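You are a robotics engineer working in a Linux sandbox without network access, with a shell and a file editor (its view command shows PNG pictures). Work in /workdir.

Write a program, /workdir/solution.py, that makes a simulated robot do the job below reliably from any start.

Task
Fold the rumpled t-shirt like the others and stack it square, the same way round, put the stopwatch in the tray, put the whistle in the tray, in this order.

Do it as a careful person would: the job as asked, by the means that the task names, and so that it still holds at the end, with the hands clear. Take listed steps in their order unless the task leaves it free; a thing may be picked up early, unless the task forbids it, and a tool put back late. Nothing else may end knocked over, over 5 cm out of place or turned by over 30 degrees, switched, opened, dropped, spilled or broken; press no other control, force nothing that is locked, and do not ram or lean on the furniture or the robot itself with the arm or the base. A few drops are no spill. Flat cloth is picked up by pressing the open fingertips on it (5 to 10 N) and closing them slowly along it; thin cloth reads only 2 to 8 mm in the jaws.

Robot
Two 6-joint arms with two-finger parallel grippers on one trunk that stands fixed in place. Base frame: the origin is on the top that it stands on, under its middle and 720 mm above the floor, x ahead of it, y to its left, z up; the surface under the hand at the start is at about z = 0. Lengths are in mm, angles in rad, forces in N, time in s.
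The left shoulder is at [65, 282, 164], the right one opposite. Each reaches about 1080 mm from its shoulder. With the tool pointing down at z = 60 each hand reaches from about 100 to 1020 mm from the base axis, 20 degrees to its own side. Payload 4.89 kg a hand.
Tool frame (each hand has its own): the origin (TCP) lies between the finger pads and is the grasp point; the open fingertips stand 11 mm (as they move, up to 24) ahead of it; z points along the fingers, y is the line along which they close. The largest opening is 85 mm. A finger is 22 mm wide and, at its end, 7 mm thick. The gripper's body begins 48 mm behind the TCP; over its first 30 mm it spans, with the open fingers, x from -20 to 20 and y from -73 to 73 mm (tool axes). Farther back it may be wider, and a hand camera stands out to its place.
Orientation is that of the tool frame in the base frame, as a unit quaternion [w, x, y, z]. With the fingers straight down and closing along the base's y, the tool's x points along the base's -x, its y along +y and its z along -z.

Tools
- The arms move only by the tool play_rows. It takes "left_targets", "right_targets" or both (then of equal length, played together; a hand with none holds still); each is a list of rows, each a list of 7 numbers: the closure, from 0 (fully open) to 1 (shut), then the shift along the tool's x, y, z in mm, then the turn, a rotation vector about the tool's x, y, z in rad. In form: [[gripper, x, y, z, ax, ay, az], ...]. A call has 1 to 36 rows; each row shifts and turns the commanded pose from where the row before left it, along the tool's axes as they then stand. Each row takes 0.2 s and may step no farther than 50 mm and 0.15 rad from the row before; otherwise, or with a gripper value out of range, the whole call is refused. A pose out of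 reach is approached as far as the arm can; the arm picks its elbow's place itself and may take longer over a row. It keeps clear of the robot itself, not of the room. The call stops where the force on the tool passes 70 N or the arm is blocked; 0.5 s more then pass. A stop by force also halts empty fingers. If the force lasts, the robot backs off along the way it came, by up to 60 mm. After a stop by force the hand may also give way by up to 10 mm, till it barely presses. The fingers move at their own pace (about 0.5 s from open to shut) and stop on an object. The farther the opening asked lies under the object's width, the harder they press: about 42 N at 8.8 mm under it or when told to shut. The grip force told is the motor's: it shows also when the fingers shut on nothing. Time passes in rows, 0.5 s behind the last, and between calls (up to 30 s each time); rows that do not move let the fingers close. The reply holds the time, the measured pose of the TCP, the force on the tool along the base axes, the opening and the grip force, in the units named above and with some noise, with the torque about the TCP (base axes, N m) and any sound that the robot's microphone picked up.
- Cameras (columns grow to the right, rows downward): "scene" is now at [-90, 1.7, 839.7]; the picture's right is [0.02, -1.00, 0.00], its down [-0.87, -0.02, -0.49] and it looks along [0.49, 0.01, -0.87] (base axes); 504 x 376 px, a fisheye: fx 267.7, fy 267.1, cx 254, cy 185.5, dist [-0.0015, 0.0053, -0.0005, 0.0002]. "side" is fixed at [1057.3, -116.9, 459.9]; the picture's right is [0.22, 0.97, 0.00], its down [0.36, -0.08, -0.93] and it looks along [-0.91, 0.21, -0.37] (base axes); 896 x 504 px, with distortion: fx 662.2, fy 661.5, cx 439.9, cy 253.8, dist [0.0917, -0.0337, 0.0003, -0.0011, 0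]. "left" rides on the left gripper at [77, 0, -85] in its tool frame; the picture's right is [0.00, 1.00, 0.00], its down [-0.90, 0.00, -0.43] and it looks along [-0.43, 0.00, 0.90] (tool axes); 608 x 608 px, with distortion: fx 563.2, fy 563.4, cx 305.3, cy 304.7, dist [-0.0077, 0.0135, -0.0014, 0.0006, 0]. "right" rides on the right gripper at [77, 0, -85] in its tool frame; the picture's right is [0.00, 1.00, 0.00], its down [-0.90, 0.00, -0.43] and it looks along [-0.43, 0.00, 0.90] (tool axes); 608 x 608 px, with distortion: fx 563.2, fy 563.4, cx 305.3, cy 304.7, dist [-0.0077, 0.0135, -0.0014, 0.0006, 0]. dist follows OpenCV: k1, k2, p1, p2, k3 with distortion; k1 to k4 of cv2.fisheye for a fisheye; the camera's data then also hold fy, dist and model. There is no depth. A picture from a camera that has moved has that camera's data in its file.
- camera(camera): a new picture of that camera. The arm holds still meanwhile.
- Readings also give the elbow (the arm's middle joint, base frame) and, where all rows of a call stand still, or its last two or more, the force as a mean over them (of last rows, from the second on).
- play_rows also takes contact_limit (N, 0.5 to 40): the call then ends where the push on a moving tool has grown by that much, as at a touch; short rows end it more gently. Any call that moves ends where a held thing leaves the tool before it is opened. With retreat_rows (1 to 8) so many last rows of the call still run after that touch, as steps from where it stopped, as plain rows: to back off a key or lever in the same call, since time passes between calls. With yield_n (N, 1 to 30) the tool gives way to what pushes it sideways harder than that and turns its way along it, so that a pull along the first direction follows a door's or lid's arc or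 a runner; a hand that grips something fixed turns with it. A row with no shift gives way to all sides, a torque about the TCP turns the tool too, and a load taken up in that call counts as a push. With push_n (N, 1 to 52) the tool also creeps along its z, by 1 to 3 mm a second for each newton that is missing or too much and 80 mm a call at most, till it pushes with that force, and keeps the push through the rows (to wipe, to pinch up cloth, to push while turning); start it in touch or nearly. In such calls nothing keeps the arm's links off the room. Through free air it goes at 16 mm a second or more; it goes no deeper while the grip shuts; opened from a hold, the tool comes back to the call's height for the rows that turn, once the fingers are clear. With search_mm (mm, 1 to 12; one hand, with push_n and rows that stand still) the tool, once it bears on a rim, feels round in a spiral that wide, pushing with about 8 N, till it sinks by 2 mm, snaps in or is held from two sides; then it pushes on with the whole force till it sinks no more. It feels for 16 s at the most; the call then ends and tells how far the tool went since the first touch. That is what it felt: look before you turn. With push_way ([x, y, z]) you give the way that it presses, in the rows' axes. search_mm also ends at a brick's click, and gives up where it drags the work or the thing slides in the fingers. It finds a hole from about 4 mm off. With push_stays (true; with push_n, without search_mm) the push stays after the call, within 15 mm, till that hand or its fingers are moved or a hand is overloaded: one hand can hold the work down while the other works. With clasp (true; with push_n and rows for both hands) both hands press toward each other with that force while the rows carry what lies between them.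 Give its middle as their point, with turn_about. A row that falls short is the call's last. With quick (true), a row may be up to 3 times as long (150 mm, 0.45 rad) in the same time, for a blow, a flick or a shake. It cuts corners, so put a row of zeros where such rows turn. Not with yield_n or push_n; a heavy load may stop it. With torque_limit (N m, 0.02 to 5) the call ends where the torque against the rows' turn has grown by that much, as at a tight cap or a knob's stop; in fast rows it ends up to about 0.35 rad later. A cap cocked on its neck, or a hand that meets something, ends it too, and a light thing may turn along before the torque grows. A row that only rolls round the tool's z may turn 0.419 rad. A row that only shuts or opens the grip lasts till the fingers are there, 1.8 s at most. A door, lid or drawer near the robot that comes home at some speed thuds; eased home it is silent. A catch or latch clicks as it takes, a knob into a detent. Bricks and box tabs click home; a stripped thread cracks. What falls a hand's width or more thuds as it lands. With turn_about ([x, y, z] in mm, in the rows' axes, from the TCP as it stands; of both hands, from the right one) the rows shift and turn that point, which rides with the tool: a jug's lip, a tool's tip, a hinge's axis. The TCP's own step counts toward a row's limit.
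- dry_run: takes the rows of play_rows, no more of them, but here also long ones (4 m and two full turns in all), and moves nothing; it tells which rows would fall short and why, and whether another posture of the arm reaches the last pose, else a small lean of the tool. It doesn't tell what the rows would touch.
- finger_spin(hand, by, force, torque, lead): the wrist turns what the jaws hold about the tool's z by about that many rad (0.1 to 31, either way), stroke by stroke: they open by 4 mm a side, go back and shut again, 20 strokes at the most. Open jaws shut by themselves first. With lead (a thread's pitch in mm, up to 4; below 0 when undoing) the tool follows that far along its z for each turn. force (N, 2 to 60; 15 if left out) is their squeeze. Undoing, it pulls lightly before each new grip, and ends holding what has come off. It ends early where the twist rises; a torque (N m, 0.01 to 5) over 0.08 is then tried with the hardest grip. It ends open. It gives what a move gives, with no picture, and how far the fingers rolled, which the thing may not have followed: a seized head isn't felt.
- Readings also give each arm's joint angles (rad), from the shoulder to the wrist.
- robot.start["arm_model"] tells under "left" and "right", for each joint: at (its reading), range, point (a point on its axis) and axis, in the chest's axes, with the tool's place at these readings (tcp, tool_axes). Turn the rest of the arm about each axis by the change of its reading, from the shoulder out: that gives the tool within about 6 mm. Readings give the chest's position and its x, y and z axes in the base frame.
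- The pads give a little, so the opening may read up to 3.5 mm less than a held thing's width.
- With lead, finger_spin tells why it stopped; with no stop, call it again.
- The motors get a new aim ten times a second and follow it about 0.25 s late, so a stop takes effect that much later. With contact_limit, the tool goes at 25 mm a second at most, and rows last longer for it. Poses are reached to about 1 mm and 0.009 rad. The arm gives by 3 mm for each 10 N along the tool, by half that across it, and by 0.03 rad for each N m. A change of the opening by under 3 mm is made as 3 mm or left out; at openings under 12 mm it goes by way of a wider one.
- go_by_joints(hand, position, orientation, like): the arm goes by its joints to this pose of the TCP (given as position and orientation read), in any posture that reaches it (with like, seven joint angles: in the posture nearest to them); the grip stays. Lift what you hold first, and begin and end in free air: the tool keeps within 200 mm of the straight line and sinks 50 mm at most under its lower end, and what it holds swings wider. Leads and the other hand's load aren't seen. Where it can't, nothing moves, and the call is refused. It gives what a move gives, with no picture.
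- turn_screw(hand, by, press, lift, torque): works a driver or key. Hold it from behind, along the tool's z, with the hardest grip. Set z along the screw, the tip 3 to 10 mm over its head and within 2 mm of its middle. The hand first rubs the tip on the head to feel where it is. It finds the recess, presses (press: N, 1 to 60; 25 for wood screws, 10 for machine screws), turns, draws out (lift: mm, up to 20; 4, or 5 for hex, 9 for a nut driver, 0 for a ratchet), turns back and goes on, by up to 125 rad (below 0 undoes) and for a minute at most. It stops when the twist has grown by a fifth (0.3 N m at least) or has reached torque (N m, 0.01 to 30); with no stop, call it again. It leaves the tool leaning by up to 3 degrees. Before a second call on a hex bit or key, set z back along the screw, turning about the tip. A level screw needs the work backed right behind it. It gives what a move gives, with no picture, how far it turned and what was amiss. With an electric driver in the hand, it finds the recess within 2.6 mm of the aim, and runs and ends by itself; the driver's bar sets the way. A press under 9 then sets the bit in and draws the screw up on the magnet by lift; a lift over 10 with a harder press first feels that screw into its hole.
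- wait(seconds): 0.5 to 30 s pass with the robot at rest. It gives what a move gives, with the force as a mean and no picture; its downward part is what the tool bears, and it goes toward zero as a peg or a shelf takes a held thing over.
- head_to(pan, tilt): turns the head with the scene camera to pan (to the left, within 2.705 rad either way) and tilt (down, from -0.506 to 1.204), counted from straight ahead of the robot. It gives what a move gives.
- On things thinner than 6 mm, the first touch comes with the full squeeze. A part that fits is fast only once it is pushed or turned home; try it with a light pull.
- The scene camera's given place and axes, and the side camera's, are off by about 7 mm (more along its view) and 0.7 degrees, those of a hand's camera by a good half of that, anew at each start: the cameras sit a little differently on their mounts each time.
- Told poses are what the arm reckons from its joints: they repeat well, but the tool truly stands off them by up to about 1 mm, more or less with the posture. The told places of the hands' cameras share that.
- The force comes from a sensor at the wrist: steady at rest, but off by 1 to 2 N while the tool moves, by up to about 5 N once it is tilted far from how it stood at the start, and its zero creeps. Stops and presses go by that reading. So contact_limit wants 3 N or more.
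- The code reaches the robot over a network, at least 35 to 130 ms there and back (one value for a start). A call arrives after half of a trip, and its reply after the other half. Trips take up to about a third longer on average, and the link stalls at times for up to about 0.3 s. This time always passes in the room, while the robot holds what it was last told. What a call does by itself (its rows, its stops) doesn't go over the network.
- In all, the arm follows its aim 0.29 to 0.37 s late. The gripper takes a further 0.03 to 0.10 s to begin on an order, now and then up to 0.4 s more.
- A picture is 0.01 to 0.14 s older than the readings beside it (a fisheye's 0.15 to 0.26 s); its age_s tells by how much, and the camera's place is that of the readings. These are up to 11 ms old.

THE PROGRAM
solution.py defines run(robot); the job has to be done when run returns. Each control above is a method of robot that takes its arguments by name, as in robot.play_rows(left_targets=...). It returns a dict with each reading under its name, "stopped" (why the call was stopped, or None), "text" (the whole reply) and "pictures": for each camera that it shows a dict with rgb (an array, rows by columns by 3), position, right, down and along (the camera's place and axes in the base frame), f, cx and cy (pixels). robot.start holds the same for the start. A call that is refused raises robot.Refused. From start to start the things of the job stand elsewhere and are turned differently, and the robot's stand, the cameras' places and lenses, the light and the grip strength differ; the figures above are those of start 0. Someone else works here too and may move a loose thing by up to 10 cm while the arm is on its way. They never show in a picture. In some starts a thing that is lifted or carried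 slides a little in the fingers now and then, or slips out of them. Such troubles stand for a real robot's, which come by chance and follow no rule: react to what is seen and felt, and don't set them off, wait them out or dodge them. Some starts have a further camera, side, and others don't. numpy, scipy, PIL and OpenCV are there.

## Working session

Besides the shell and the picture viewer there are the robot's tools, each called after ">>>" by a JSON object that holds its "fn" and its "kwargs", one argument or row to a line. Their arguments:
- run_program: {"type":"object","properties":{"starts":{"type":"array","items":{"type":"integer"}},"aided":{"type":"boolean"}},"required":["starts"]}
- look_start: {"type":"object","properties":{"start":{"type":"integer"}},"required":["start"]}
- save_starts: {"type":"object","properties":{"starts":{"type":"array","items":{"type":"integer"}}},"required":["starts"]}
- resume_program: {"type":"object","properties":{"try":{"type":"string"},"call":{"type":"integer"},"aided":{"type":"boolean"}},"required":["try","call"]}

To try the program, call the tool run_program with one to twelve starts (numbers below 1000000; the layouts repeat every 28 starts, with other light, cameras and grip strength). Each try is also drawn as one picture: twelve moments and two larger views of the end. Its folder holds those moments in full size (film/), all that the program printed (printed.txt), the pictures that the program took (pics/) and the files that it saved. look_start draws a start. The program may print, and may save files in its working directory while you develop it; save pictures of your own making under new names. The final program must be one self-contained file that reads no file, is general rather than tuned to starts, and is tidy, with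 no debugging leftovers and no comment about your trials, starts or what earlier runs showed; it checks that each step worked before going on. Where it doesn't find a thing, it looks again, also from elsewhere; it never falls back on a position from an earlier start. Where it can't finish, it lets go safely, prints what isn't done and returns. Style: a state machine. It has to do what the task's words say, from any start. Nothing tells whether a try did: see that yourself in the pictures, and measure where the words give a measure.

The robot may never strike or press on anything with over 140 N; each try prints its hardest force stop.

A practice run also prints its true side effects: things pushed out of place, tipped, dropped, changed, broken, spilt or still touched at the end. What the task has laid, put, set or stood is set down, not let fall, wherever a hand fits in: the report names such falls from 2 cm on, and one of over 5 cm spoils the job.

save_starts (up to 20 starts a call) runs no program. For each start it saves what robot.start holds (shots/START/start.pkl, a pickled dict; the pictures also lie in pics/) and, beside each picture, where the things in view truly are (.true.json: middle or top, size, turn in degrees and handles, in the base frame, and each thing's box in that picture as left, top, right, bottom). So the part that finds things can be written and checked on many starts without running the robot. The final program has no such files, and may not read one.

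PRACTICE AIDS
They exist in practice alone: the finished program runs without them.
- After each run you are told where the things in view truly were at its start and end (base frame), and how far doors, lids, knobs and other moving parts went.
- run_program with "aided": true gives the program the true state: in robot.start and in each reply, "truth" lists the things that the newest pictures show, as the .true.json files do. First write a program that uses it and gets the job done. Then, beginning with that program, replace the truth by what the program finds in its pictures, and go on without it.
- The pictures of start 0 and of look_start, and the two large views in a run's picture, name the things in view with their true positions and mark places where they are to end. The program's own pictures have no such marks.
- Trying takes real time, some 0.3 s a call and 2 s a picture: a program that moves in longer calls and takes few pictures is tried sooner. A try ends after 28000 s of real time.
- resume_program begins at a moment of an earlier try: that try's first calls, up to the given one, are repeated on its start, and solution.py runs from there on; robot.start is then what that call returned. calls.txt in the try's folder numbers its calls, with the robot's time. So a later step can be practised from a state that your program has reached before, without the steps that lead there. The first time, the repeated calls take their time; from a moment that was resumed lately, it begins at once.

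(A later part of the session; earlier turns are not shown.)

```bash
cd /workdir && cat src/p3_vision.py src/p4_shirt.py
```

```text
# ---------------------------------------------------------------- seeing

WOOD = np.array([160.0, 125.0, 85.0])


class Picture:
    """A picture with its camera model and the parts of the robot that may stand in its view."""

    def __init__(self, camera, data, arms):
        self.rgb = np.asarray(data["rgb"])
        self.eye = np.array(data["position"], float)
        self.axes = np.array([data["right"], data["down"], data["along"]], float)
        self.focal = np.array([data["f"], data.get("fy", data["f"])], float)
        self.middle = np.array([data["cx"], data["cy"]], float)
        self.fisheye = data.get("model") == "fisheye"
        self.dist = np.append(np.ravel(data.get("dist", [])), np.zeros(5))
        self.gap = arms.opening(camera) if camera in HANDS else None
        parts = [([0 * UP, 20 * UP], 50.0), ([0 * UP, 330 * UP], 27.0)]
        for hand in HANDS:
            posture = arms.posture(hand)
            parts += list(zip(posture.links[0], LINK_RADII + 12))[:6 if hand == camera else 9]
            if hand != camera:
                parts.append(([posture.links[0, 7, 1], posture.places[0]], 70.0))
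        self.parts, self.radii = (np.array(values) for values in zip(*parts))

    def project(self, points):
        """The pixels of the points, and whether they are in the picture."""
        local = (points - self.eye) @ self.axes.T
        x, y = (np.clip(local[..., i] / np.maximum(local[..., 2], 1e-3), -4, 4) for i in (0, 1))
        r2, k = x * x + y * y + 1e-12, self.dist
        if self.fisheye:
            t = np.arctan(np.sqrt(r2))
            scale = t * (1 + k[0] * t**2 + k[1] * t**4 + k[2] * t**6 + k[3] * t**8) / np.sqrt(r2)
            bent, inside = (x * scale, y * scale), t < 1.0
        else:
            scale = 1 + k[0] * r2 + k[1] * r2**2 + k[4] * r2**3
            bent = (x * scale + 2 * k[2] * x * y + k[3] * (r2 + 2 * x * x),
                    y * scale + 2 * k[3] * x * y + k[2] * (r2 + 2 * y * y))
            inside = r2 < 0.8
        if self.gap is not None:
            inside &= in_hand_picture(x, y) if self.gap > WIDE - 5 else y < 0.08
        pixels = np.stack(bent, -1) * self.focal + self.middle
        inside &= ((pixels > 1) & (pixels < np.array(self.rgb.shape[1::-1]) - 2)).all(-1)
        return pixels.astype(np.float32), inside

    def unblocked(self, points):
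        rays = np.stack(np.broadcast_arrays(self.eye, points.reshape(-1, 3)), 1)
        return (distances(self.parts, rays, 12) > self.radii[:, None]).all(0).reshape(points.shape[:-1])


def morph(mask, operation, size):
    kernel = cv2.getStructuringElement(cv2.MORPH_ELLIPSE, (int(size) | 1,) * 2)
    return cv2.morphologyEx(mask.astype(np.uint8), operation, kernel) > 0


class TopView:
    """Pictures laid onto a level plane; columns run along the base's x and rows along its y."""

    def __init__(self, low, high, step, z):
        self.low, self.step = np.array(low, float), step
        self.grid = at_height(np.stack(np.meshgrid(*(np.arange(a, b, step) for a, b in zip(low, high))), -1), z)
        self.rgb = np.zeros(self.grid.shape, np.float32)
        self.seen = np.zeros(self.grid.shape[:2], bool)
        self.pictures = []

    @property
    def eyes(self):
        return [picture.eye for picture in self.pictures]

    def at_level(self, z):
        """The same pictures laid onto another plane."""
        top = TopView(self.low, self.grid[-1, -1, :2], self.step, z)
        for picture in self.pictures:
            top.add(picture)
        return top

    def add(self, picture):
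        """Fills what is still unseen from a picture, its colours balanced on the table's wood."""
        pixels, inside = picture.project(self.grid)
        free = picture.unblocked(self.grid[2::4, 2::4]).astype(np.float32)
        inside &= cv2.resize(free, inside.shape[::-1]) > 0.5
        rgb = cv2.remap(cv2.GaussianBlur(picture.rgb, (0, 0), 0.6), pixels, None, cv2.INTER_LINEAR).astype(np.float32)
        r, g, b = cv2.split(rgb)
        wood = inside & (r > g) & (g > 0.6 * r) & (b > 0.5 * g) & (b < 0.9 * g) & (r > 50)
        if wood.sum() > 200:
            gain = WOOD / np.median(rgb[wood], 0)
            rgb *= np.sqrt(gain * gain.mean())
        fresh = inside & ~self.seen
        self.rgb[fresh] = rgb[fresh]
        self.seen |= inside
        self.pictures.append(picture)
        return self

    def world(self, cells):
        return self.low + np.asarray(cells, float) * self.step

    def cells(self, points):
        return np.round((np.asarray(points)[..., :2] - self.low) / self.step).astype(np.int32)

    def sample(self, mask, points):
        cells = np.clip(self.cells(points), 0, np.array(mask.shape[::-1]) - 1)
        return mask[cells[..., 1], cells[..., 0]]

    def inside(self, polygon):
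        return cv2.fillPoly(np.zeros(self.seen.shape, np.uint8), [self.cells(polygon)], 1) > 0

    def distance_to(self, mask):
        return cv2.distanceTransform((~mask).astype(np.uint8), cv2.DIST_L2, 3).astype(float) * self.step

    def blue(self):
        r, g, b = cv2.split(self.rgb)
        core = morph((b > 1.7 * r + 3) & (b > 1.3 * g), cv2.MORPH_OPEN, 3)
        near = self.distance_to(core)
        return self.seen & ((b > 0.92 * r) & (near < 15) | (b > 0.7 * r) & (self.distance_to(near > 40) > 36))

    def yellow(self):
        r, g, b = cv2.split(self.rgb)
        return (b < 0.36 * g) & (g > 0.55 * r) & (g < 1.1 * r) & (r > 45)

    def red(self):
        r, g, b = cv2.split(self.rgb)
        return self.seen & (r > 1.9 * g) & (r > 1.9 * b) & (r - g > 30) & (b > 0.45 * g)

    def grey(self):
        r, _, b = cv2.split(self.rgb)
        return self.seen & (r - b < 42) & ((r < 1.65 * b + 8) | (r < 60)) & (self.distance_to(self.blue()) > 10)

    def blobs(self, mask, least, bridge=8):
        """The patches of a mask that cover at least so many square mm, the largest first."""
        joined = morph(mask, cv2.MORPH_CLOSE, bridge / self.step + 1).astype(np.uint8)
        contours, _ = cv2.findContours(joined, cv2.RETR_EXTERNAL, cv2.CHAIN_APPROX_NONE)
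        large = [contour for contour in contours if cv2.contourArea(contour) * self.step**2 >= least]
        return sorted((Blob(self, contour) for contour in large), key=lambda blob: -blob.area)


class Blob:
    """A patch in a top view, with the smallest rectangle around it."""

    def __init__(self, top, contour):
        self.top = top
        self.outline = top.world(contour[:, 0])
        self.mask = top.inside(self.outline)
        self.points = top.grid[self.mask][:, :2]
        self.area = len(self.points) * top.step**2
        centre, sides, angle = cv2.minAreaRect(self.outline.astype(np.float32))
        self.centre = np.array(centre)
        self.width, self.length = np.sort(sides) + top.step
        self.angle = angle if sides[0] > sides[1] else angle + 90
        self.fill = self.area / (self.width * self.length)

    def cut_off(self):
        """The points of the outline beyond which nothing was seen."""
        unseen = np.pad(~self.top.seen[1:-1, 1:-1], 1, constant_values=True)
        return self.outline[self.top.sample(morph(unseen, cv2.MORPH_DILATE, 5), self.outline)]

    def printed(self):
        r, _, b = cv2.split(self.top.rgb)
        return morph(self.mask, cv2.MORPH_ERODE, 5) & (r > 0.65 * b) & (r > 75)

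    def creases(self):
        """The share of the plain cloth that lies in the shade of a wrinkle."""
        plain = (self.top.distance_to(~self.mask | self.printed()) > 12).astype(np.float32)
        near, wide = (cv2.GaussianBlur(self.top.rgb[..., 2] * plain, (0, 0), size / self.top.step)
                      / (cv2.GaussianBlur(plain, (0, 0), size / self.top.step) + 1e-6) for size in (2.5, 16))
        return np.mean((near < 0.88 * wide)[plain > 0])

    def tip(self, near, outward, within=90):
        """A place to pinch just inside the corner that sticks out farthest that way, near a point."""
        apart = norm(self.points - near)
        points = self.points[apart < apart.min() + within]
        return points[norm(points - points[np.argmax(points @ outward)]) < 28].mean(0)

    def edge(self, start, outward, reach=200):
        """Where a line from a point inside leaves the patch."""
        line = start + np.arange(reach)[:, None] * outward
        inside = np.flatnonzero(self.top.sample(self.mask, line))
        return line[inside[-1]] if len(inside) else line[0]


def find_table_edge(top):
    """The x of the first sharp line that runs across the view, and whether another table adjoins there."""
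    shade = np.log(top.rgb + 5)

    def contrast(apart):
        change = np.abs(np.roll(shade, apart, 1) - np.roll(shade, -apart, 1)).sum(-1)
        seen = np.pad(top.seen[:, 2 * apart:] & top.seen[:, :-2 * apart], ((0, 0), (apart, apart)))
        return np.ma.median(np.ma.array(change, mask=~seen), 0).filled(0)

    sharp = contrast(2)
    if sharp.max() < 0.3:
        raise Setback("the table's edge wasn't found")
    first = np.argmax(sharp > min(0.5, 0.7 * sharp.max()))
    column = first + np.argmax(sharp[first:first + 6])
    return top.low[0] + column * top.step, contrast(8)[column] < 0.6


def tray_mismatch(top, tray):
    """The share of a view that belies a tray at this place."""
    expected = top.inside(rectangle(tray.centre, tray.angle, tray.length, tray.width))
    wrong = top.yellow() & (top.distance_to(expected) > 9) | (top.distance_to(top.yellow()) > 9) & (top.distance_to(~expected) > 9)
    return (wrong & top.seen & ~top.grey() & ~top.red()).sum() / max(1, top.seen.sum())


def find_tray(top):
    return next((blob for blob in top.blobs(top.yellow(), 7000, 14)
                 if 100 < blob.length < 215 and 70 < blob.width < 165 and blob.fill > 0.6), None)


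def find_whistle(top):
    """A small red thing; its centre is that of its barrel, its angle the heading of its mouthpiece."""
    for blob in top.blobs(top.red() & (top.distance_to(top.blue()) > 10), 260, 4):
        if 25 < blob.length < 90 and blob.width < 55:
            depth = top.distance_to(~blob.mask)
            blob.centre = top.grid[depth > 0.85 * depth.max()][:, :2].mean(0)
            apart = norm(blob.points - blob.centre)
            blob.angle = heading(blob.points[norm(blob.points - blob.points[np.argmax(apart)]) < 12].mean(0) - blob.centre)
            return blob
    return None


def find_stopwatch(top):
    """A small black case with a paler display, on a bright ground."""
    solid = morph(morph(top.grey(), cv2.MORPH_CLOSE, 7 / top.step), cv2.MORPH_OPEN, 14 / top.step)
    red = top.rgb[..., 0]
    fitting = []
    for blob in top.blobs(solid, 1300):
        if 42 < blob.length < 95 and 33 < blob.width < 72 and blob.fill > 0.65:
            case, display = np.percentile(red[blob.mask], (15, 90))
            ground = np.percentile(top.sample(red * ~solid, blob.centre + 1.6 * (blob.outline - blob.centre)), 35)
            if case < (0.68 if display > 1.4 * case else 0.4) * ground and ground > 60:
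                fitting.append(blob)
    return min(fitting, default=None,
               key=lambda blob: abs(blob.length - 62) + abs(blob.width - 48) + len(blob.cut_off()) * top.step)


Logo = namedtuple("Logo", "centre angle")


def find_logo(blob):
    """The middle of the gear on a shirt's chest and the heading from it to the text below, or None."""
    top = blob.top
    r, _, b = cv2.split(top.rgb)
    printed = blob.printed()
    white = (printed & (r < 1.45 * b)).astype(np.float32)
    radii = norm(np.stack(np.meshgrid(*[np.arange(-(48 // top.step), 48 // top.step + 1) * top.step] * 2), -1))
    gear, beyond = (radii > 21) & (radii < 32), (radii > 39) & (radii < 48)
    likeness = cv2.filter2D(white, -1, gear / gear.sum() - beyond / beyond.sum())
    if likeness.max() < 0.45:
        return None
    centre = top.grid[likeness > 0.9 * likeness.max()][:, :2].mean(0)
    offsets = top.grid[printed][:, :2] - centre
    text = offsets[(norm(offsets) > 44) & (norm(offsets) < 90)]
    if len(text) * top.step**2 < 250 or norm(text.mean(0)) < 25:
        return None
    return Logo(centre, heading(text.mean(0)))


def find_pile(top):
    """The pile of folded shirts; its angle is the heading from the top one's collar to the print on its chest."""
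    for blob in top.blobs(top.blue(), 30000):
        chest = top.grid[blob.printed()][:, :2]
        if len(chest) * top.step**2 > 2200 and blob.fill > 0.72 and blob.length < 360:
            toward = heading(chest.mean(0) - blob.centre)
            blob.angle = toward + wrap(blob.angle - toward, 90)
            logo = find_logo(blob)
            if logo and (blob.length > 258 or blob.width > 230):
                blob.centre, blob.angle = logo.centre - 21 * unit(logo.angle), logo.angle
            return blob
    return None

# ---------------------------------------------------------------- the shirt's pattern

# Pattern points are (down from the collar's tips, to the left of the middle line).
HALF_PATTERN = [(12, 0), (10, 32), (0, 57), (13, 72), (49, 158), (126, 268), (214, 209), (208, 172), (482, 170), (482, 0)]
PATTERN = np.array(HALF_PATTERN + [(v, -u) for v, u in HALF_PATTERN[-2:0:-1]], np.float32)
SHIRT_LENGTH, HALF_BODY, SHIRT_AREA = 482.0, 171.0, cv2.contourArea(PATTERN)
GEAR, WAIST, SIDE_FOLD = np.array([145.0, 0.0]), 238.0, 108.0
PILE_TOP, PILE_LENGTH, PILE_WIDTH = 41.0, 244.0, 215.0


def resample(outline, spacing):
    """Evenly spaced points on a closed outline, and its outward normals there."""
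    if cv2.contourArea(outline.astype(np.float32), True) < 0:
        outline = outline[::-1]
    closed = np.vstack([outline, outline[:1]])
    run = np.append(0, np.cumsum(norm(np.diff(closed, axis=0))))
    points = np.stack([np.interp(np.arange(0, run[-1], spacing), run, column) for column in closed.T], 1)
    along = np.roll(points, -1, 0) - np.roll(points, 1, 0)
    return points, along[:, ::-1] * [1, -1] / (norm(along)[:, None] + 1e-9)


RIM, RIM_NORMALS = resample(PATTERN, 4)
RIM_TREE = cKDTree(np.hstack([RIM, 20 * RIM_NORMALS]))


class Placement(namedtuple("Placement", "origin angle")):
    """Where the pattern lies: the middle between the collar's tips, and the heading to the hem."""

    @property
    def axes(self):
        return np.array([unit(self.angle), unit(self.angle + 90)])

    def world(self, points):
        return self.origin + np.asarray(points) @ self.axes

    def pattern(self, points):
        return (np.asarray(points) - self.origin) @ self.axes.T

    @staticmethod
    def putting(point, place, angle):
        return Placement(place - Placement(0, angle).world(point), angle)


# An edge to hang the shirt by: how doubtful it is, two places to pinch, the heading to lay it toward so that
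# the chest is up, the heading of the collar from that one, and how far the shirt hangs down.
Edge = namedtuple("Edge", "name doubt points toward collar depth")

# The shirt folded in half: the pattern set square to the fold, and how far down it the top and the fold are.
Halved = namedtuple("Halved", "placement top fold")


class Shirt:
    """The loose shirt as seen from above, with the pattern fitted to those parts of it that lie flat."""

    def __init__(self, blob):
        self.blob = blob
        self.logo = find_logo(blob)
        self.rim, self.normals = resample(blob.outline, 7)
        if self.logo:
            starts = [Placement.putting(GEAR, self.logo.centre, self.logo.angle)]
        else:
            starts = [Placement.putting(middle, blob.points.mean(0), angle) for angle in range(0, 360, 20)
                      for middle in ((230, 0), (180, 50), (180, -50), (260, 70), (260, -70))]
        spreads = (20, 15, 12, 10, 8, 8) if self.logo else (60, 45, 35, 25, 20, 15, 12, 10, 8, 8)
        self.placement = max((self.fitted(start, spreads) for start in starts), key=self.agreement)
        self.match = self.agreement(self.placement)

    def nearest(self, placement):
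        local = placement.pattern(self.rim)
        return local, *RIM_TREE.query(np.hstack([local, 20 * self.normals @ placement.axes.T]))

    def fitted(self, placement, spreads, around=None):
        """The placement drawn onto the outline; with `around`, mainly onto its part near that pattern point."""
        for spread in spreads:
            local, apart, index = self.nearest(placement)
            goals, normals, weights = RIM[index], RIM_NORMALS[index], np.exp(-0.5 * (apart / (spread + 5))**2)
            if self.logo:
                local = np.vstack([local, placement.pattern([self.logo.centre] * 2)])
                goals, normals = np.vstack([goals, GEAR, GEAR]), np.vstack([normals, np.eye(2)])
                weights = np.append(weights, [15, 15])
            pivot = GEAR if around is None else np.array(around)
            if around is not None:
                weights = weights * np.exp(-0.5 * (norm(goals - pivot) / 110)**2)
            arm = (local - pivot) / 100
            slopes = np.column_stack([normals, arm[:, 0] * normals[:, 1] - arm[:, 1] * normals[:, 0]])
            step = np.linalg.solve(slopes.T * weights @ slopes + np.eye(3), slopes.T * weights @ dot(local - goals, normals))
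            placement = Placement.putting(pivot, placement.world(pivot + step[:2]), placement.angle + math.degrees(step[2] / 100))
        return placement

    def agreement(self, placement):
        """The share of the pattern's outline that the shirt's follows, less what sticks out of it."""
        local, apart, _ = self.nearest(placement)
        outside = sum(cv2.pointPolygonTest(PATTERN, tuple(point), True) < -25 for point in local)
        return (np.exp(-0.5 * (apart / 14)**2).sum() - outside) * 7 / (4 * len(RIM))

    def near(self, point):
        return self.fitted(self.placement, (25, 18, 12, 8, 8), point)

    def flatness(self, point, radius=80):
        """The share of the pattern's outline around a point that the shirt's follows."""
        wanted = self.near(point).world(RIM[norm(RIM - point) < radius])
        return np.mean(cKDTree(self.rim).query(wanted)[0] < 11)

    def shoulder(self, across):
        """A place to pinch just inside the top edge, so far to the left of the middle line."""
        local = self.near((60, across))
        return self.blob.edge(local.world((120, across)), -local.axes[0], 120) + 15 * local.axes[0]

    def waist(self, side):
        """A place to pinch just inside this side, on the line where the shirt is folded in half."""
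        middle, outward = self.placement.world((WAIST, 0)), side * self.placement.axes[1]
        return self.blob.edge(middle, outward, HALF_BODY) - 20 * outward

    def edges(self):
        """The edges whose two corners can be made out."""
        angle = self.placement.angle + (0 if self.logo else 180)
        shoulders, sleeves, hems = {}, {}, {}
        for side in (1, -1):
            shoulder, sleeve, hem = (40 * (1 - self.flatness((down, side * across), 60))
                                     for down, across in ((40, 125), (100, 225), (SHIRT_LENGTH, HALF_BODY)))
            corner = self.placement.world((SHIRT_LENGTH, side * HALF_BODY))
            tip = self.blob.tip(corner, unit(self.placement.angle + side * 35))
            shoulders[side], hems[side] = (shoulder, self.shoulder(side * 145)), (hem + norm(tip - corner) / 3, tip)
            sleeves[side] = (sleeve, self.shoulder(side * 194)) if sleeve < 18 else (shoulder + 20, shoulders[side][1])
        for name, ends, dislike, turn, collar, depth in (
                ("top", sleeves.values(), 0, 180, 0, 410), ("hem", hems.values(), 15, 0, 180, 455),
                ("left", (shoulders[1], hems[1]), 10, 90, None, 410), ("right", (shoulders[-1], hems[-1]), 10, -90, None, 410)):
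            doubts, points = zip(*ends)
            note("  edge", name, np.array(doubts))  #DEV
            if max(doubts) < 70:
                yield Edge(name, sum(doubts) + dislike, points, angle + turn, collar, depth)

    def lies_open(self):
        """Whether the shirt lies chest up with its body flat; a sleeve may be turned under."""
        collar, hem = self.flatness((10, 0), 120), self.flatness((SHIRT_LENGTH, 0), 150)
        sides = [norm(self.waist(side) - self.placement.world((WAIST, 0))) for side in (1, -1)]
        note("  flat", collar, hem, np.array(sides), "share", self.blob.area / SHIRT_AREA, "creases", self.blob.creases())  #DEV
        return (self.logo and collar > 0.55 and hem > 0.3 and min(sides) > 125
                and self.blob.area > 0.87 * SHIRT_AREA and self.blob.creases() < 0.05)

    def as_halved(self, leeway):
        """The shirt's measures if it is folded straight across to about the pile's length, else None."""
        if not self.logo or not 0.42 < self.blob.area / SHIRT_AREA < 0.65 or self.blob.creases() > 0.08:
            return None

        def ends(placement, way):
            starts = placement.world([(150, across) for across in (-110, -55, 0, 55, 110)])
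            return np.array([self.blob.edge(start, way * placement.axes[0]) for start in starts])

        fold = ends(self.placement, 1)
        square = Placement.putting((100, 0), self.placement.world((100, 0)), heading(fold[-1] - fold[0]) - 90)
        tops, folds = (square.pattern(ends(square, way))[:, 0] for way in (-1, 1))
        note("  halved", tops, folds, "turn", wrap(square.angle - self.placement.angle), wrap(square.angle - self.logo.angle), "creases", self.blob.creases())  #DEV
        straight = np.ptp(folds) < 14 + leeway and abs(wrap(square.angle - self.placement.angle)) < 11
        sized = abs(folds.mean() - tops.min() - PILE_LENGTH) < 22 + leeway and tops.min() > -12 - leeway and tops.max() < 45
        return Halved(square, tops.min(), folds.mean()) if straight and sized else None


def is_neat_stack(top, pile):
    """Whether the shirt on top lies chest up, smooth, square and within the pile's edges."""
    blob = next((blob for blob in top.blobs(top.blue(), 30000) if top.sample(blob.mask, pile.origin)), None)
    logo = blob and find_logo(blob)
    if not logo:
        return False
    overhang = (np.abs(pile.pattern(blob.outline)) - (PILE_LENGTH / 2, PILE_WIDTH / 2)).max()
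    off = np.abs(pile.pattern(logo.centre) + (PILE_LENGTH / 2, 0) - GEAR).max()
    note("  STACK", pile.pattern(blob.outline).min(0), pile.pattern(blob.outline).max(0), "logo", pile.pattern(logo.centre), wrap(logo.angle - pile.angle), "fill", blob.fill, "creases", blob.creases())  #DEV
    return overhang < 22 and off < 20 and abs(wrap(logo.angle - pile.angle)) < 10 and blob.creases() < 0.1
```

```bash
cd /workdir && cat src/p5_skills.py
```

```text
# ---------------------------------------------------------------- looking and handling

LANE_START, LANE_LIMIT = 275.0, 700.0


def pair(centre, z, ahead, span, pitch=0.0, weight=1.0):
    """A station for two hands abreast, the first on the left as seen toward `ahead`."""
    aside = unit(ahead + 90) * span / 2
    return Station(at_height([centre + aside, centre - aside], z), ahead, pitch, weight)


def and_off(stations):
    """The stations, and two more that take the fingers on past the last one and up."""
    tips, ahead, pitch, _ = stations[-1]
    return stations + [Station(tips + at_height(30 * unit(ahead), z), ahead, pitch, weight)
                       for z, weight in ((16, 1), (64, 0.2))]


def abreast(points, toward):
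    """The middle of two points, the heading square to their line that is nearest to `toward`, and their span."""
    line = points[0] - points[1]
    return np.mean(points, 0), toward + wrap(heading(line) + 90 - toward, 180), norm(line)


def lifting(points, toward, over, height, ahead, span):
    """Stations from a pinch at two points up to a height over another place, turning from `toward` to `ahead`."""
    centre, start, apart = abreast(points, toward)
    return [pair(centre, 0, start, apart, 0, UPRIGHT)] + [
        pair(centre + (over - centre) * share, height * rise, start + wrap(ahead - start) * share,
             apart + (span - apart) * rise, 0, 0.3)
        for share, rise in ((0.15, 0.3), (0.45, 0.65), (0.75, 0.9), (1, 1))]


class Laying(namedtuple("Laying", "end ahead depth span pitch", defaults=(0.0,))):
    """Cloth that hangs `depth` below two hands is laid down behind them while they go `ahead` to `end`."""

    @property
    def start(self):
        return self.end - (self.depth + 20) * unit(self.ahead)

    def lowering(self):
        course = ((self.depth + 10, 0.3), (self.depth / 2, 0.5), (22, 2), (0, 4))
        return and_off([pair(self.end - back * unit(self.ahead), max(back, 8), self.ahead, self.span, self.pitch, weight)
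                        for back, weight in course])


class Senses:
    """Takes the cameras where they can see, and finds things with them."""

    def __init__(self, robot, arms):
        self.robot, self.arms = robot, arms
        self.table_edge = self.adjoined = None
        self.count = 0  #DEV

    def picture(self, camera):
        reply = self.robot.camera(camera=camera)
        self.count += 1  #DEV
        self.truth = reply.get("truth")  #DEV
        note("  picture", self.count, camera)  #DEV
        pickle.dump({"vars": vars(Picture(camera, reply["pictures"][camera], self.arms)), "truth": self.truth}, open(f"p{self.count:03d}_{STATE[0]}_{camera}.pkl", "wb"))  #DEV
        return Picture(camera, reply["pictures"][camera], self.arms)

    def peek(self):  #DEV
        self.picture("side" if "side" in self.robot.start["pictures"] else "scene")  #DEV
#DEV
    def overview(self):
        """The table as the head sees it."""
        pan, tilt = self.arms.reading["head pan, tilt"]
        if abs(pan) > 0.05 or abs(tilt - 1.1) > 0.05:
            self.arms.reading = self.robot.head_to(pan=0.0, tilt=1.1)
        picture = self.picture("scene")
        if self.table_edge is None:
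            self.table_edge, self.adjoined = find_table_edge(TopView((450, -600), (860, 600), 3.0, 0).add(picture))
            Postures.fence = self.table_edge + 40 if self.adjoined else math.inf
        return TopView((-70, -800), (self.table_edge + 10, 800), 3.0, 15).add(picture)

    def view(self, points, z, top=None, hands=HANDS):
        """A top view of the plane around the points by a hand's camera, or one more picture added to `top`."""
        points = at_height(points, z)
        other = self.arms.posture(OTHER[hands[0]]) if len(hands) == 1 else None
        plans = {hand: plan_view(hand, points, self.arms.posture(hand), top.eyes if top else (), other) for hand in hands}
        hand = min(hands, key=lambda name: plans[name][1])
        if len(hands) == 1:
            self.arms.travel({hand: (*plans[hand][0], WIDE)}, alone=True)
        else:
            self.arms.send(hand, (*plans[hand][0], WIDE), points=points)
        low, high = points.min(0)[:2], points.max(0)[:2]
        margin, step = (150, 1.0) if (high - low).max() < 240 else (300, 2.0)
        return (top or TopView(low - margin, high + margin, step, z)).add(self.picture(hand))

    def sightings(self, finder, z, hint, side):
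        """Places where a thing may be: where it last was, where the head sees it, where a hand's camera does."""
        if hint is not None:
            yield hint
        for arms_aside in (False, True):
            if arms_aside:
                self.arms.rest(3)
            thing = finder(self.overview())
            if thing:
                yield thing.centre
        for x, y in ((380, 480), (330, 180), (220, -30), (200, 280), (220, 640), (500, 200), (430, -250), (430, -600)):
            thing = finder(self.view(rectangle((x, y * side), 0, 330, 380), z))
            if thing:
                yield thing.centre

    def locate(self, name, finder, size, z, hint=None, side=1):
        """A thing as seen whole and from close by."""
        for place in self.sightings(finder, z, hint, side):
            top = None
            for _ in range(3):
                top = self.view(rectangle(place, 0, size, size), z, top)
                thing = finder(top)
                if thing is None or thing.centre[0] > self.table_edge:
                    break
                near = norm(thing.centre - place) < 60
                if near and len(thing.cut_off()) < 0.08 * len(thing.outline):
                    note("  found", name, thing.centre, thing.angle, thing.length, thing.width)  #DEV
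                    return thing
                place, top = thing.centre, top if near else None
        raise Setback(f"the {name} wasn't found")


class Cloth:
    """Pinching, stretching and letting go of cloth."""

    def __init__(self, arms):
        self.arms = arms

    def plan(self, stations, holding=None):
        way = plan_way(stations, self.arms.rolls(), holding or {})  #DEV
        note("  plan", way.grips, "spare", float(way.spare), "cost", way.cost)  #DEV
        return way  #DEV
        return plan_way(stations, self.arms.rolls(), holding or {})

    def pinch(self, way, station, gap, only=None):
        """Presses the open fingertips on the cloth at the way's first station and closes them along it."""
        arms = self.arms
        if way.spare < -20:
            raise Setback("the arms have no room to take the shirt there")
        tips = {hand: np.array(tip) for (hand, _), tip in zip(way.grips, station.tips) if only in (None, hand)}
        frames = {hand: way.poses[0][hand][1] for hand in tips}

        def at(height, width):
            return {hand: (tool_place(tips[hand] + height * UP, frames[hand], width), frames[hand], width) for hand in tips}

        if len(way.grips) == 1:
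            (hand, aim), = at(85, gap).items()
            arms.send(hand, aim, [poses[hand] for poses in way.poses])
        else:
            arms.travel(at(60, gap), alone=bool(only))
        unloaded = {hand: arms.force(hand)[2] for hand in tips}
        arms.move(at(20, gap), at(8, gap), at(3, gap), at(0, gap))
        for _ in range(4):
            missing = {hand: 7.5 - arms.force(hand)[2] + unloaded[hand] for hand in tips}
            if max(map(abs, missing.values())) < 3:
                break
            tips = {hand: tips[hand] - np.clip(0.35 * missing[hand], -8, 3) * UP for hand in tips}
            arms.move(at(0, gap))
        shares = np.linspace(0, 1, max(5, math.ceil(gap / 8.5)) + 1)[1:-1]
        arms.move(*(at(1.5 * share, gap * (1 - share)) for share in shares), at(2.3, 0), at(3.4, 0), at(2.3, 0), at(3.4, 0))
        self.check_hold(tips)

    def check_hold(self, hands):
        if min(self.arms.opening(hand) for hand in hands) < 0.8:
            raise Setback("a hand has no cloth in it")

    def carry(self, poses, **pace):
        self.arms.carry(poses, **pace)
        self.check_hold(poses[0])

    def stretch(self, way, laying, most):
        """Draws the hands apart till the cloth between them begins to pull; gives the laying with that span."""
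        hands, apart = [hand for hand, _ in way.grips], at_height(unit(laying.ahead + 90), 0)
        span, pulls = laying.span, []
        while True:
            pulls.append((self.arms.force(hands[1]) - self.arms.force(hands[0])) @ apart / 2)
            if span + 10 > most or pulls[-1] > min(3.2, np.median([0.8] + pulls[:-1]) + 1.4):
                note("  stretch", span, np.array(pulls))  #DEV
                return laying._replace(span=span - np.clip(3 * (pulls[-1] - 1.5), 0, 25))
            self.arms.move({**self.arms.shifted(hands[:1], 10 * apart), **self.arms.shifted(hands[1:], -10 * apart)})
            self.check_hold(hands)
            span += 20

    def lay(self, way, laying):
        way = self.plan(laying.lowering(), dict(enumerate(way.grips)))
        self.carry(way.poses[:-2], speed=36, sway=3)
        self.release(way)

    def release(self, way):
        """Opens a little and draws the fingers off the cloth, through the way's last two stations."""
        laid, off, up = ({hand: (*pose, 26.0) for hand, pose in poses.items()} for poses in way.poses[-3:])
        self.arms.move(*({hand: blend(laid[hand], off[hand], share) for hand in laid} for share in (0.15, 0.3)), off, up)


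# ---------------------------------------------------------------- planning a small thing's move

# A grip closes at an angle to the thing's length, on a width that may read as little as `least`.
Grip = namedtuple("Grip", "angle width least dislike")
Item = namedtuple("Item", "name finder outline height grips")
ITEMS = (Item("stopwatch", find_stopwatch, ((-33, 0, 33), (-23, 23)), 20.0, (Grip(90, 46, 38, 0), Grip(0, 66, 57, 16))),
         Item("whistle", find_whistle, ((-11, 12, 35), (-11, 11)), 18.0, (Grip(80, 22, 3, 0), Grip(100, 22, 3, 0))))
TRAY_LENGTH, TRAY_WIDTH, TRAY_RIM, TRAY_FLOOR = 160.0, 115.0, 30.0, 4.0
GRIP_HEIGHT, LOOKS = 3.0, (130.0, 50.0)

Box = namedtuple("Box", "placement length width top bottom", defaults=(-100.0,))
MAST_FOOT = [Box(Placement(np.zeros(2), 0), 86, 86, 42), Box(Placement(np.zeros(2), 0), 164, 50, 100, 82)]

# The poses of a move lead from the grip to the tray's floor; `idle` is the other hand's aim meanwhile.
Move = namedtuple("Move", "cost hand grip manner poses idle")


def tray_walls(tray):
    corners = rectangle(tray.centre, tray.angle, TRAY_LENGTH - 3, TRAY_WIDTH - 3)[::2]
    return [Box(Placement((a + b) / 2, heading(b - a)), norm(b - a), 3, TRAY_RIM)
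            for a, b in zip(corners, np.roll(corners, 1, 0))]


def gripper_hull(gap):
    """Points on the outside of the gripper and its camera, in the tool frame."""
    levels = [(11, gap / 2 + 7, 20), (11, gap / 2 + 9, 5), (12, gap / 2 + 14, -12), (14, gap / 2 + 22, -30),
              (20, gap / 2 + 30, -50), (20, gap / 2 + 30, -75), (20, gap / 4, -50), (36, 22, -90), (36, 22, -130)]
    points = [(a * x, b * y, z) for x, y, z in levels for a in (1, -1) for b in (1, -1)]
    return np.array(points + list(itertools.product((58, 98), (-22, 22), (-82, -112))))


def clearance(points, boxes):
    """How far the nearest of the points (..., n, 3) keeps from the boxes."""
    least = np.inf
    for placement, length, width, top, bottom in boxes:
        along, across = np.moveaxis(np.abs(placement.pattern(points[..., :2])) - (length / 2, width / 2), -1, 0)
        beyond = np.stack([along, across, np.maximum(points[..., 2] - top, bottom - points[..., 2])], -1)
        least = np.minimum(least, (norm(np.maximum(beyond, 0)) + np.minimum(beyond.max(-1), 0)).min(-1))
    return least


def tightness(postures, hull, boxes):
    """The cost of each posture for lack of room, for the arm and for the gripper's hull."""
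    room = clearance(postures.places[:, None] + hull @ postures.frames.swapaxes(1, 2), boxes)
    return crowding(postures.spare - 5) + crowding(2 * room - 8)


def plan_move(arms, item, thing, tray, obstacles, biases):
    """The roomiest way to take a thing to the tray; `biases` add to the cost of a manner (hand, flipped, lean)."""
    boxes = MAST_FOOT + tray_walls(tray) + obstacles
    spots = np.array(list(itertools.product((-42, -30, -18, 18, 30, 42), (-14, 0, 14), range(0, 360, 45))), float)
    places = Placement(tray.centre, tray.angle).world(spots[:, :2])
    outline = Placement(thing.centre, thing.angle).world(list(itertools.product(*item.outline)))
    body = np.vstack([at_height(outline, 0), at_height(outline, item.height)])
    options, rolls = [], arms.rolls()
    for grip, hand, flipped, lean in itertools.product(item.grips, HANDS, (0, 1), range(-60, 61, 12)):
        frame = finger_frames(thing.angle + grip.angle, lean, 0, flipped)
        place = tool_place(at_height(thing.centre, GRIP_HEIGHT), frame, grip.width)
        taking = Postures(hand, place - np.outer((0, *LOOKS), frame[:, 2]), [frame] * 3)
        slant = math.degrees(math.acos(-frame[2] @ CAMERA_AXES[2] / norm(CAMERA_AXES[2])))
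        cost = (grip.dislike + biases[hand, flipped, lean] + (lean / 22)**2 + max(0, slant - 40) / 3
                + 0.3 * abs(taking.joints[0, 5] - rolls[hand]) + crossing(hand, place) / 2
                + tightness(taking, gripper_hull(min(WIDE, grip.width + 24)), boxes).max())
        options.append((cost, hand, grip, (hand, flipped, lean), [(place, frame)], None))
    best = Move(150.0, *[None] * 5)
    for option in map(Move._make, sorted(options, key=lambda option: option[0])):
        if option.cost >= best.cost:
            break
        (hand, flipped, lean), (place, frame), width = option.manner, option.poses[0], option.grip.width
        load = (body - place) @ frame
        turns = wrap(tray.angle + spots[:, 2] - thing.angle - option.grip.angle)
        frames = finger_frames(tray.angle + spots[:, 2], lean, 0, flipped)
        setting = Postures(hand, tool_place(at_height(places, GRIP_HEIGHT + TRAY_FLOOR), frames, width), frames)
        costs = option.cost + np.abs(turns) / 120 + 3 * (np.abs(spots[:, 0]) < 25)
        costs += tightness(setting, np.vstack([gripper_hull(width + 12), load]), boxes)
        for k in np.argsort(costs)[:6]:
            if costs[k] < best.cost:
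                moves = carryings(arms, option._replace(cost=costs[k]), load, setting.places[k], turns[k], boxes)
                best = min(best, *moves, key=lambda move: move.cost)
    if best.hand is None:
        raise Setback(f"no hand can take the {item.name} to the tray")
    return best


def carryings(arms, move, load, goal, turn, boxes):
    """The move with its way from the grip to a goal: low and straight, low and bent away from the robot, or high."""
    (place, frame), = move.poses
    shares = np.linspace(0, 1, 9)
    frames = Rotation.from_euler("z", turn * shares[:, None], degrees=True).as_matrix() @ frame
    aims = arms.idle_aims(OTHER[move.hand])
    idle = postures_at(OTHER[move.hand], aims)
    for bend, height in ((0, TRAY_RIM + 14), (40, TRAY_RIM + 14), (90, TRAY_RIM + 14), (30, PILE_TOP + 70)):
        lifted = place + height * frame[:, 2] / frame[2, 2]
        places = np.linspace(lifted, at_height(goal, lifted[2]), len(shares)) + np.outer(4 * shares * (1 - shares), (bend, 0, 0))
        poses = [(place, frame), *zip(places, frames), (goal, frames[-1])]
        way = postures_at(move.hand, poses + [(place - LOOKS[0] * frame[:, 2], frame), (goal + 110 * UP, frames[-1])])
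        gaps = np.minimum(way.gaps(idle), idle.gaps(way).T).min(0)
        cost = move.cost + bend / 100 + (height - TRAY_RIM) / 8 + crowding(gaps.max() - 5)
        cost += tightness(way, np.vstack([gripper_hull(move.grip.width), load]), boxes)[1:].max()
        cost += 500 * (np.abs(np.diff(way.joints[:len(poses), 5])).max() > 2.6)
        yield move._replace(cost=cost, poses=poses, idle=aims[np.argmax(np.minimum(gaps, 30))])
```

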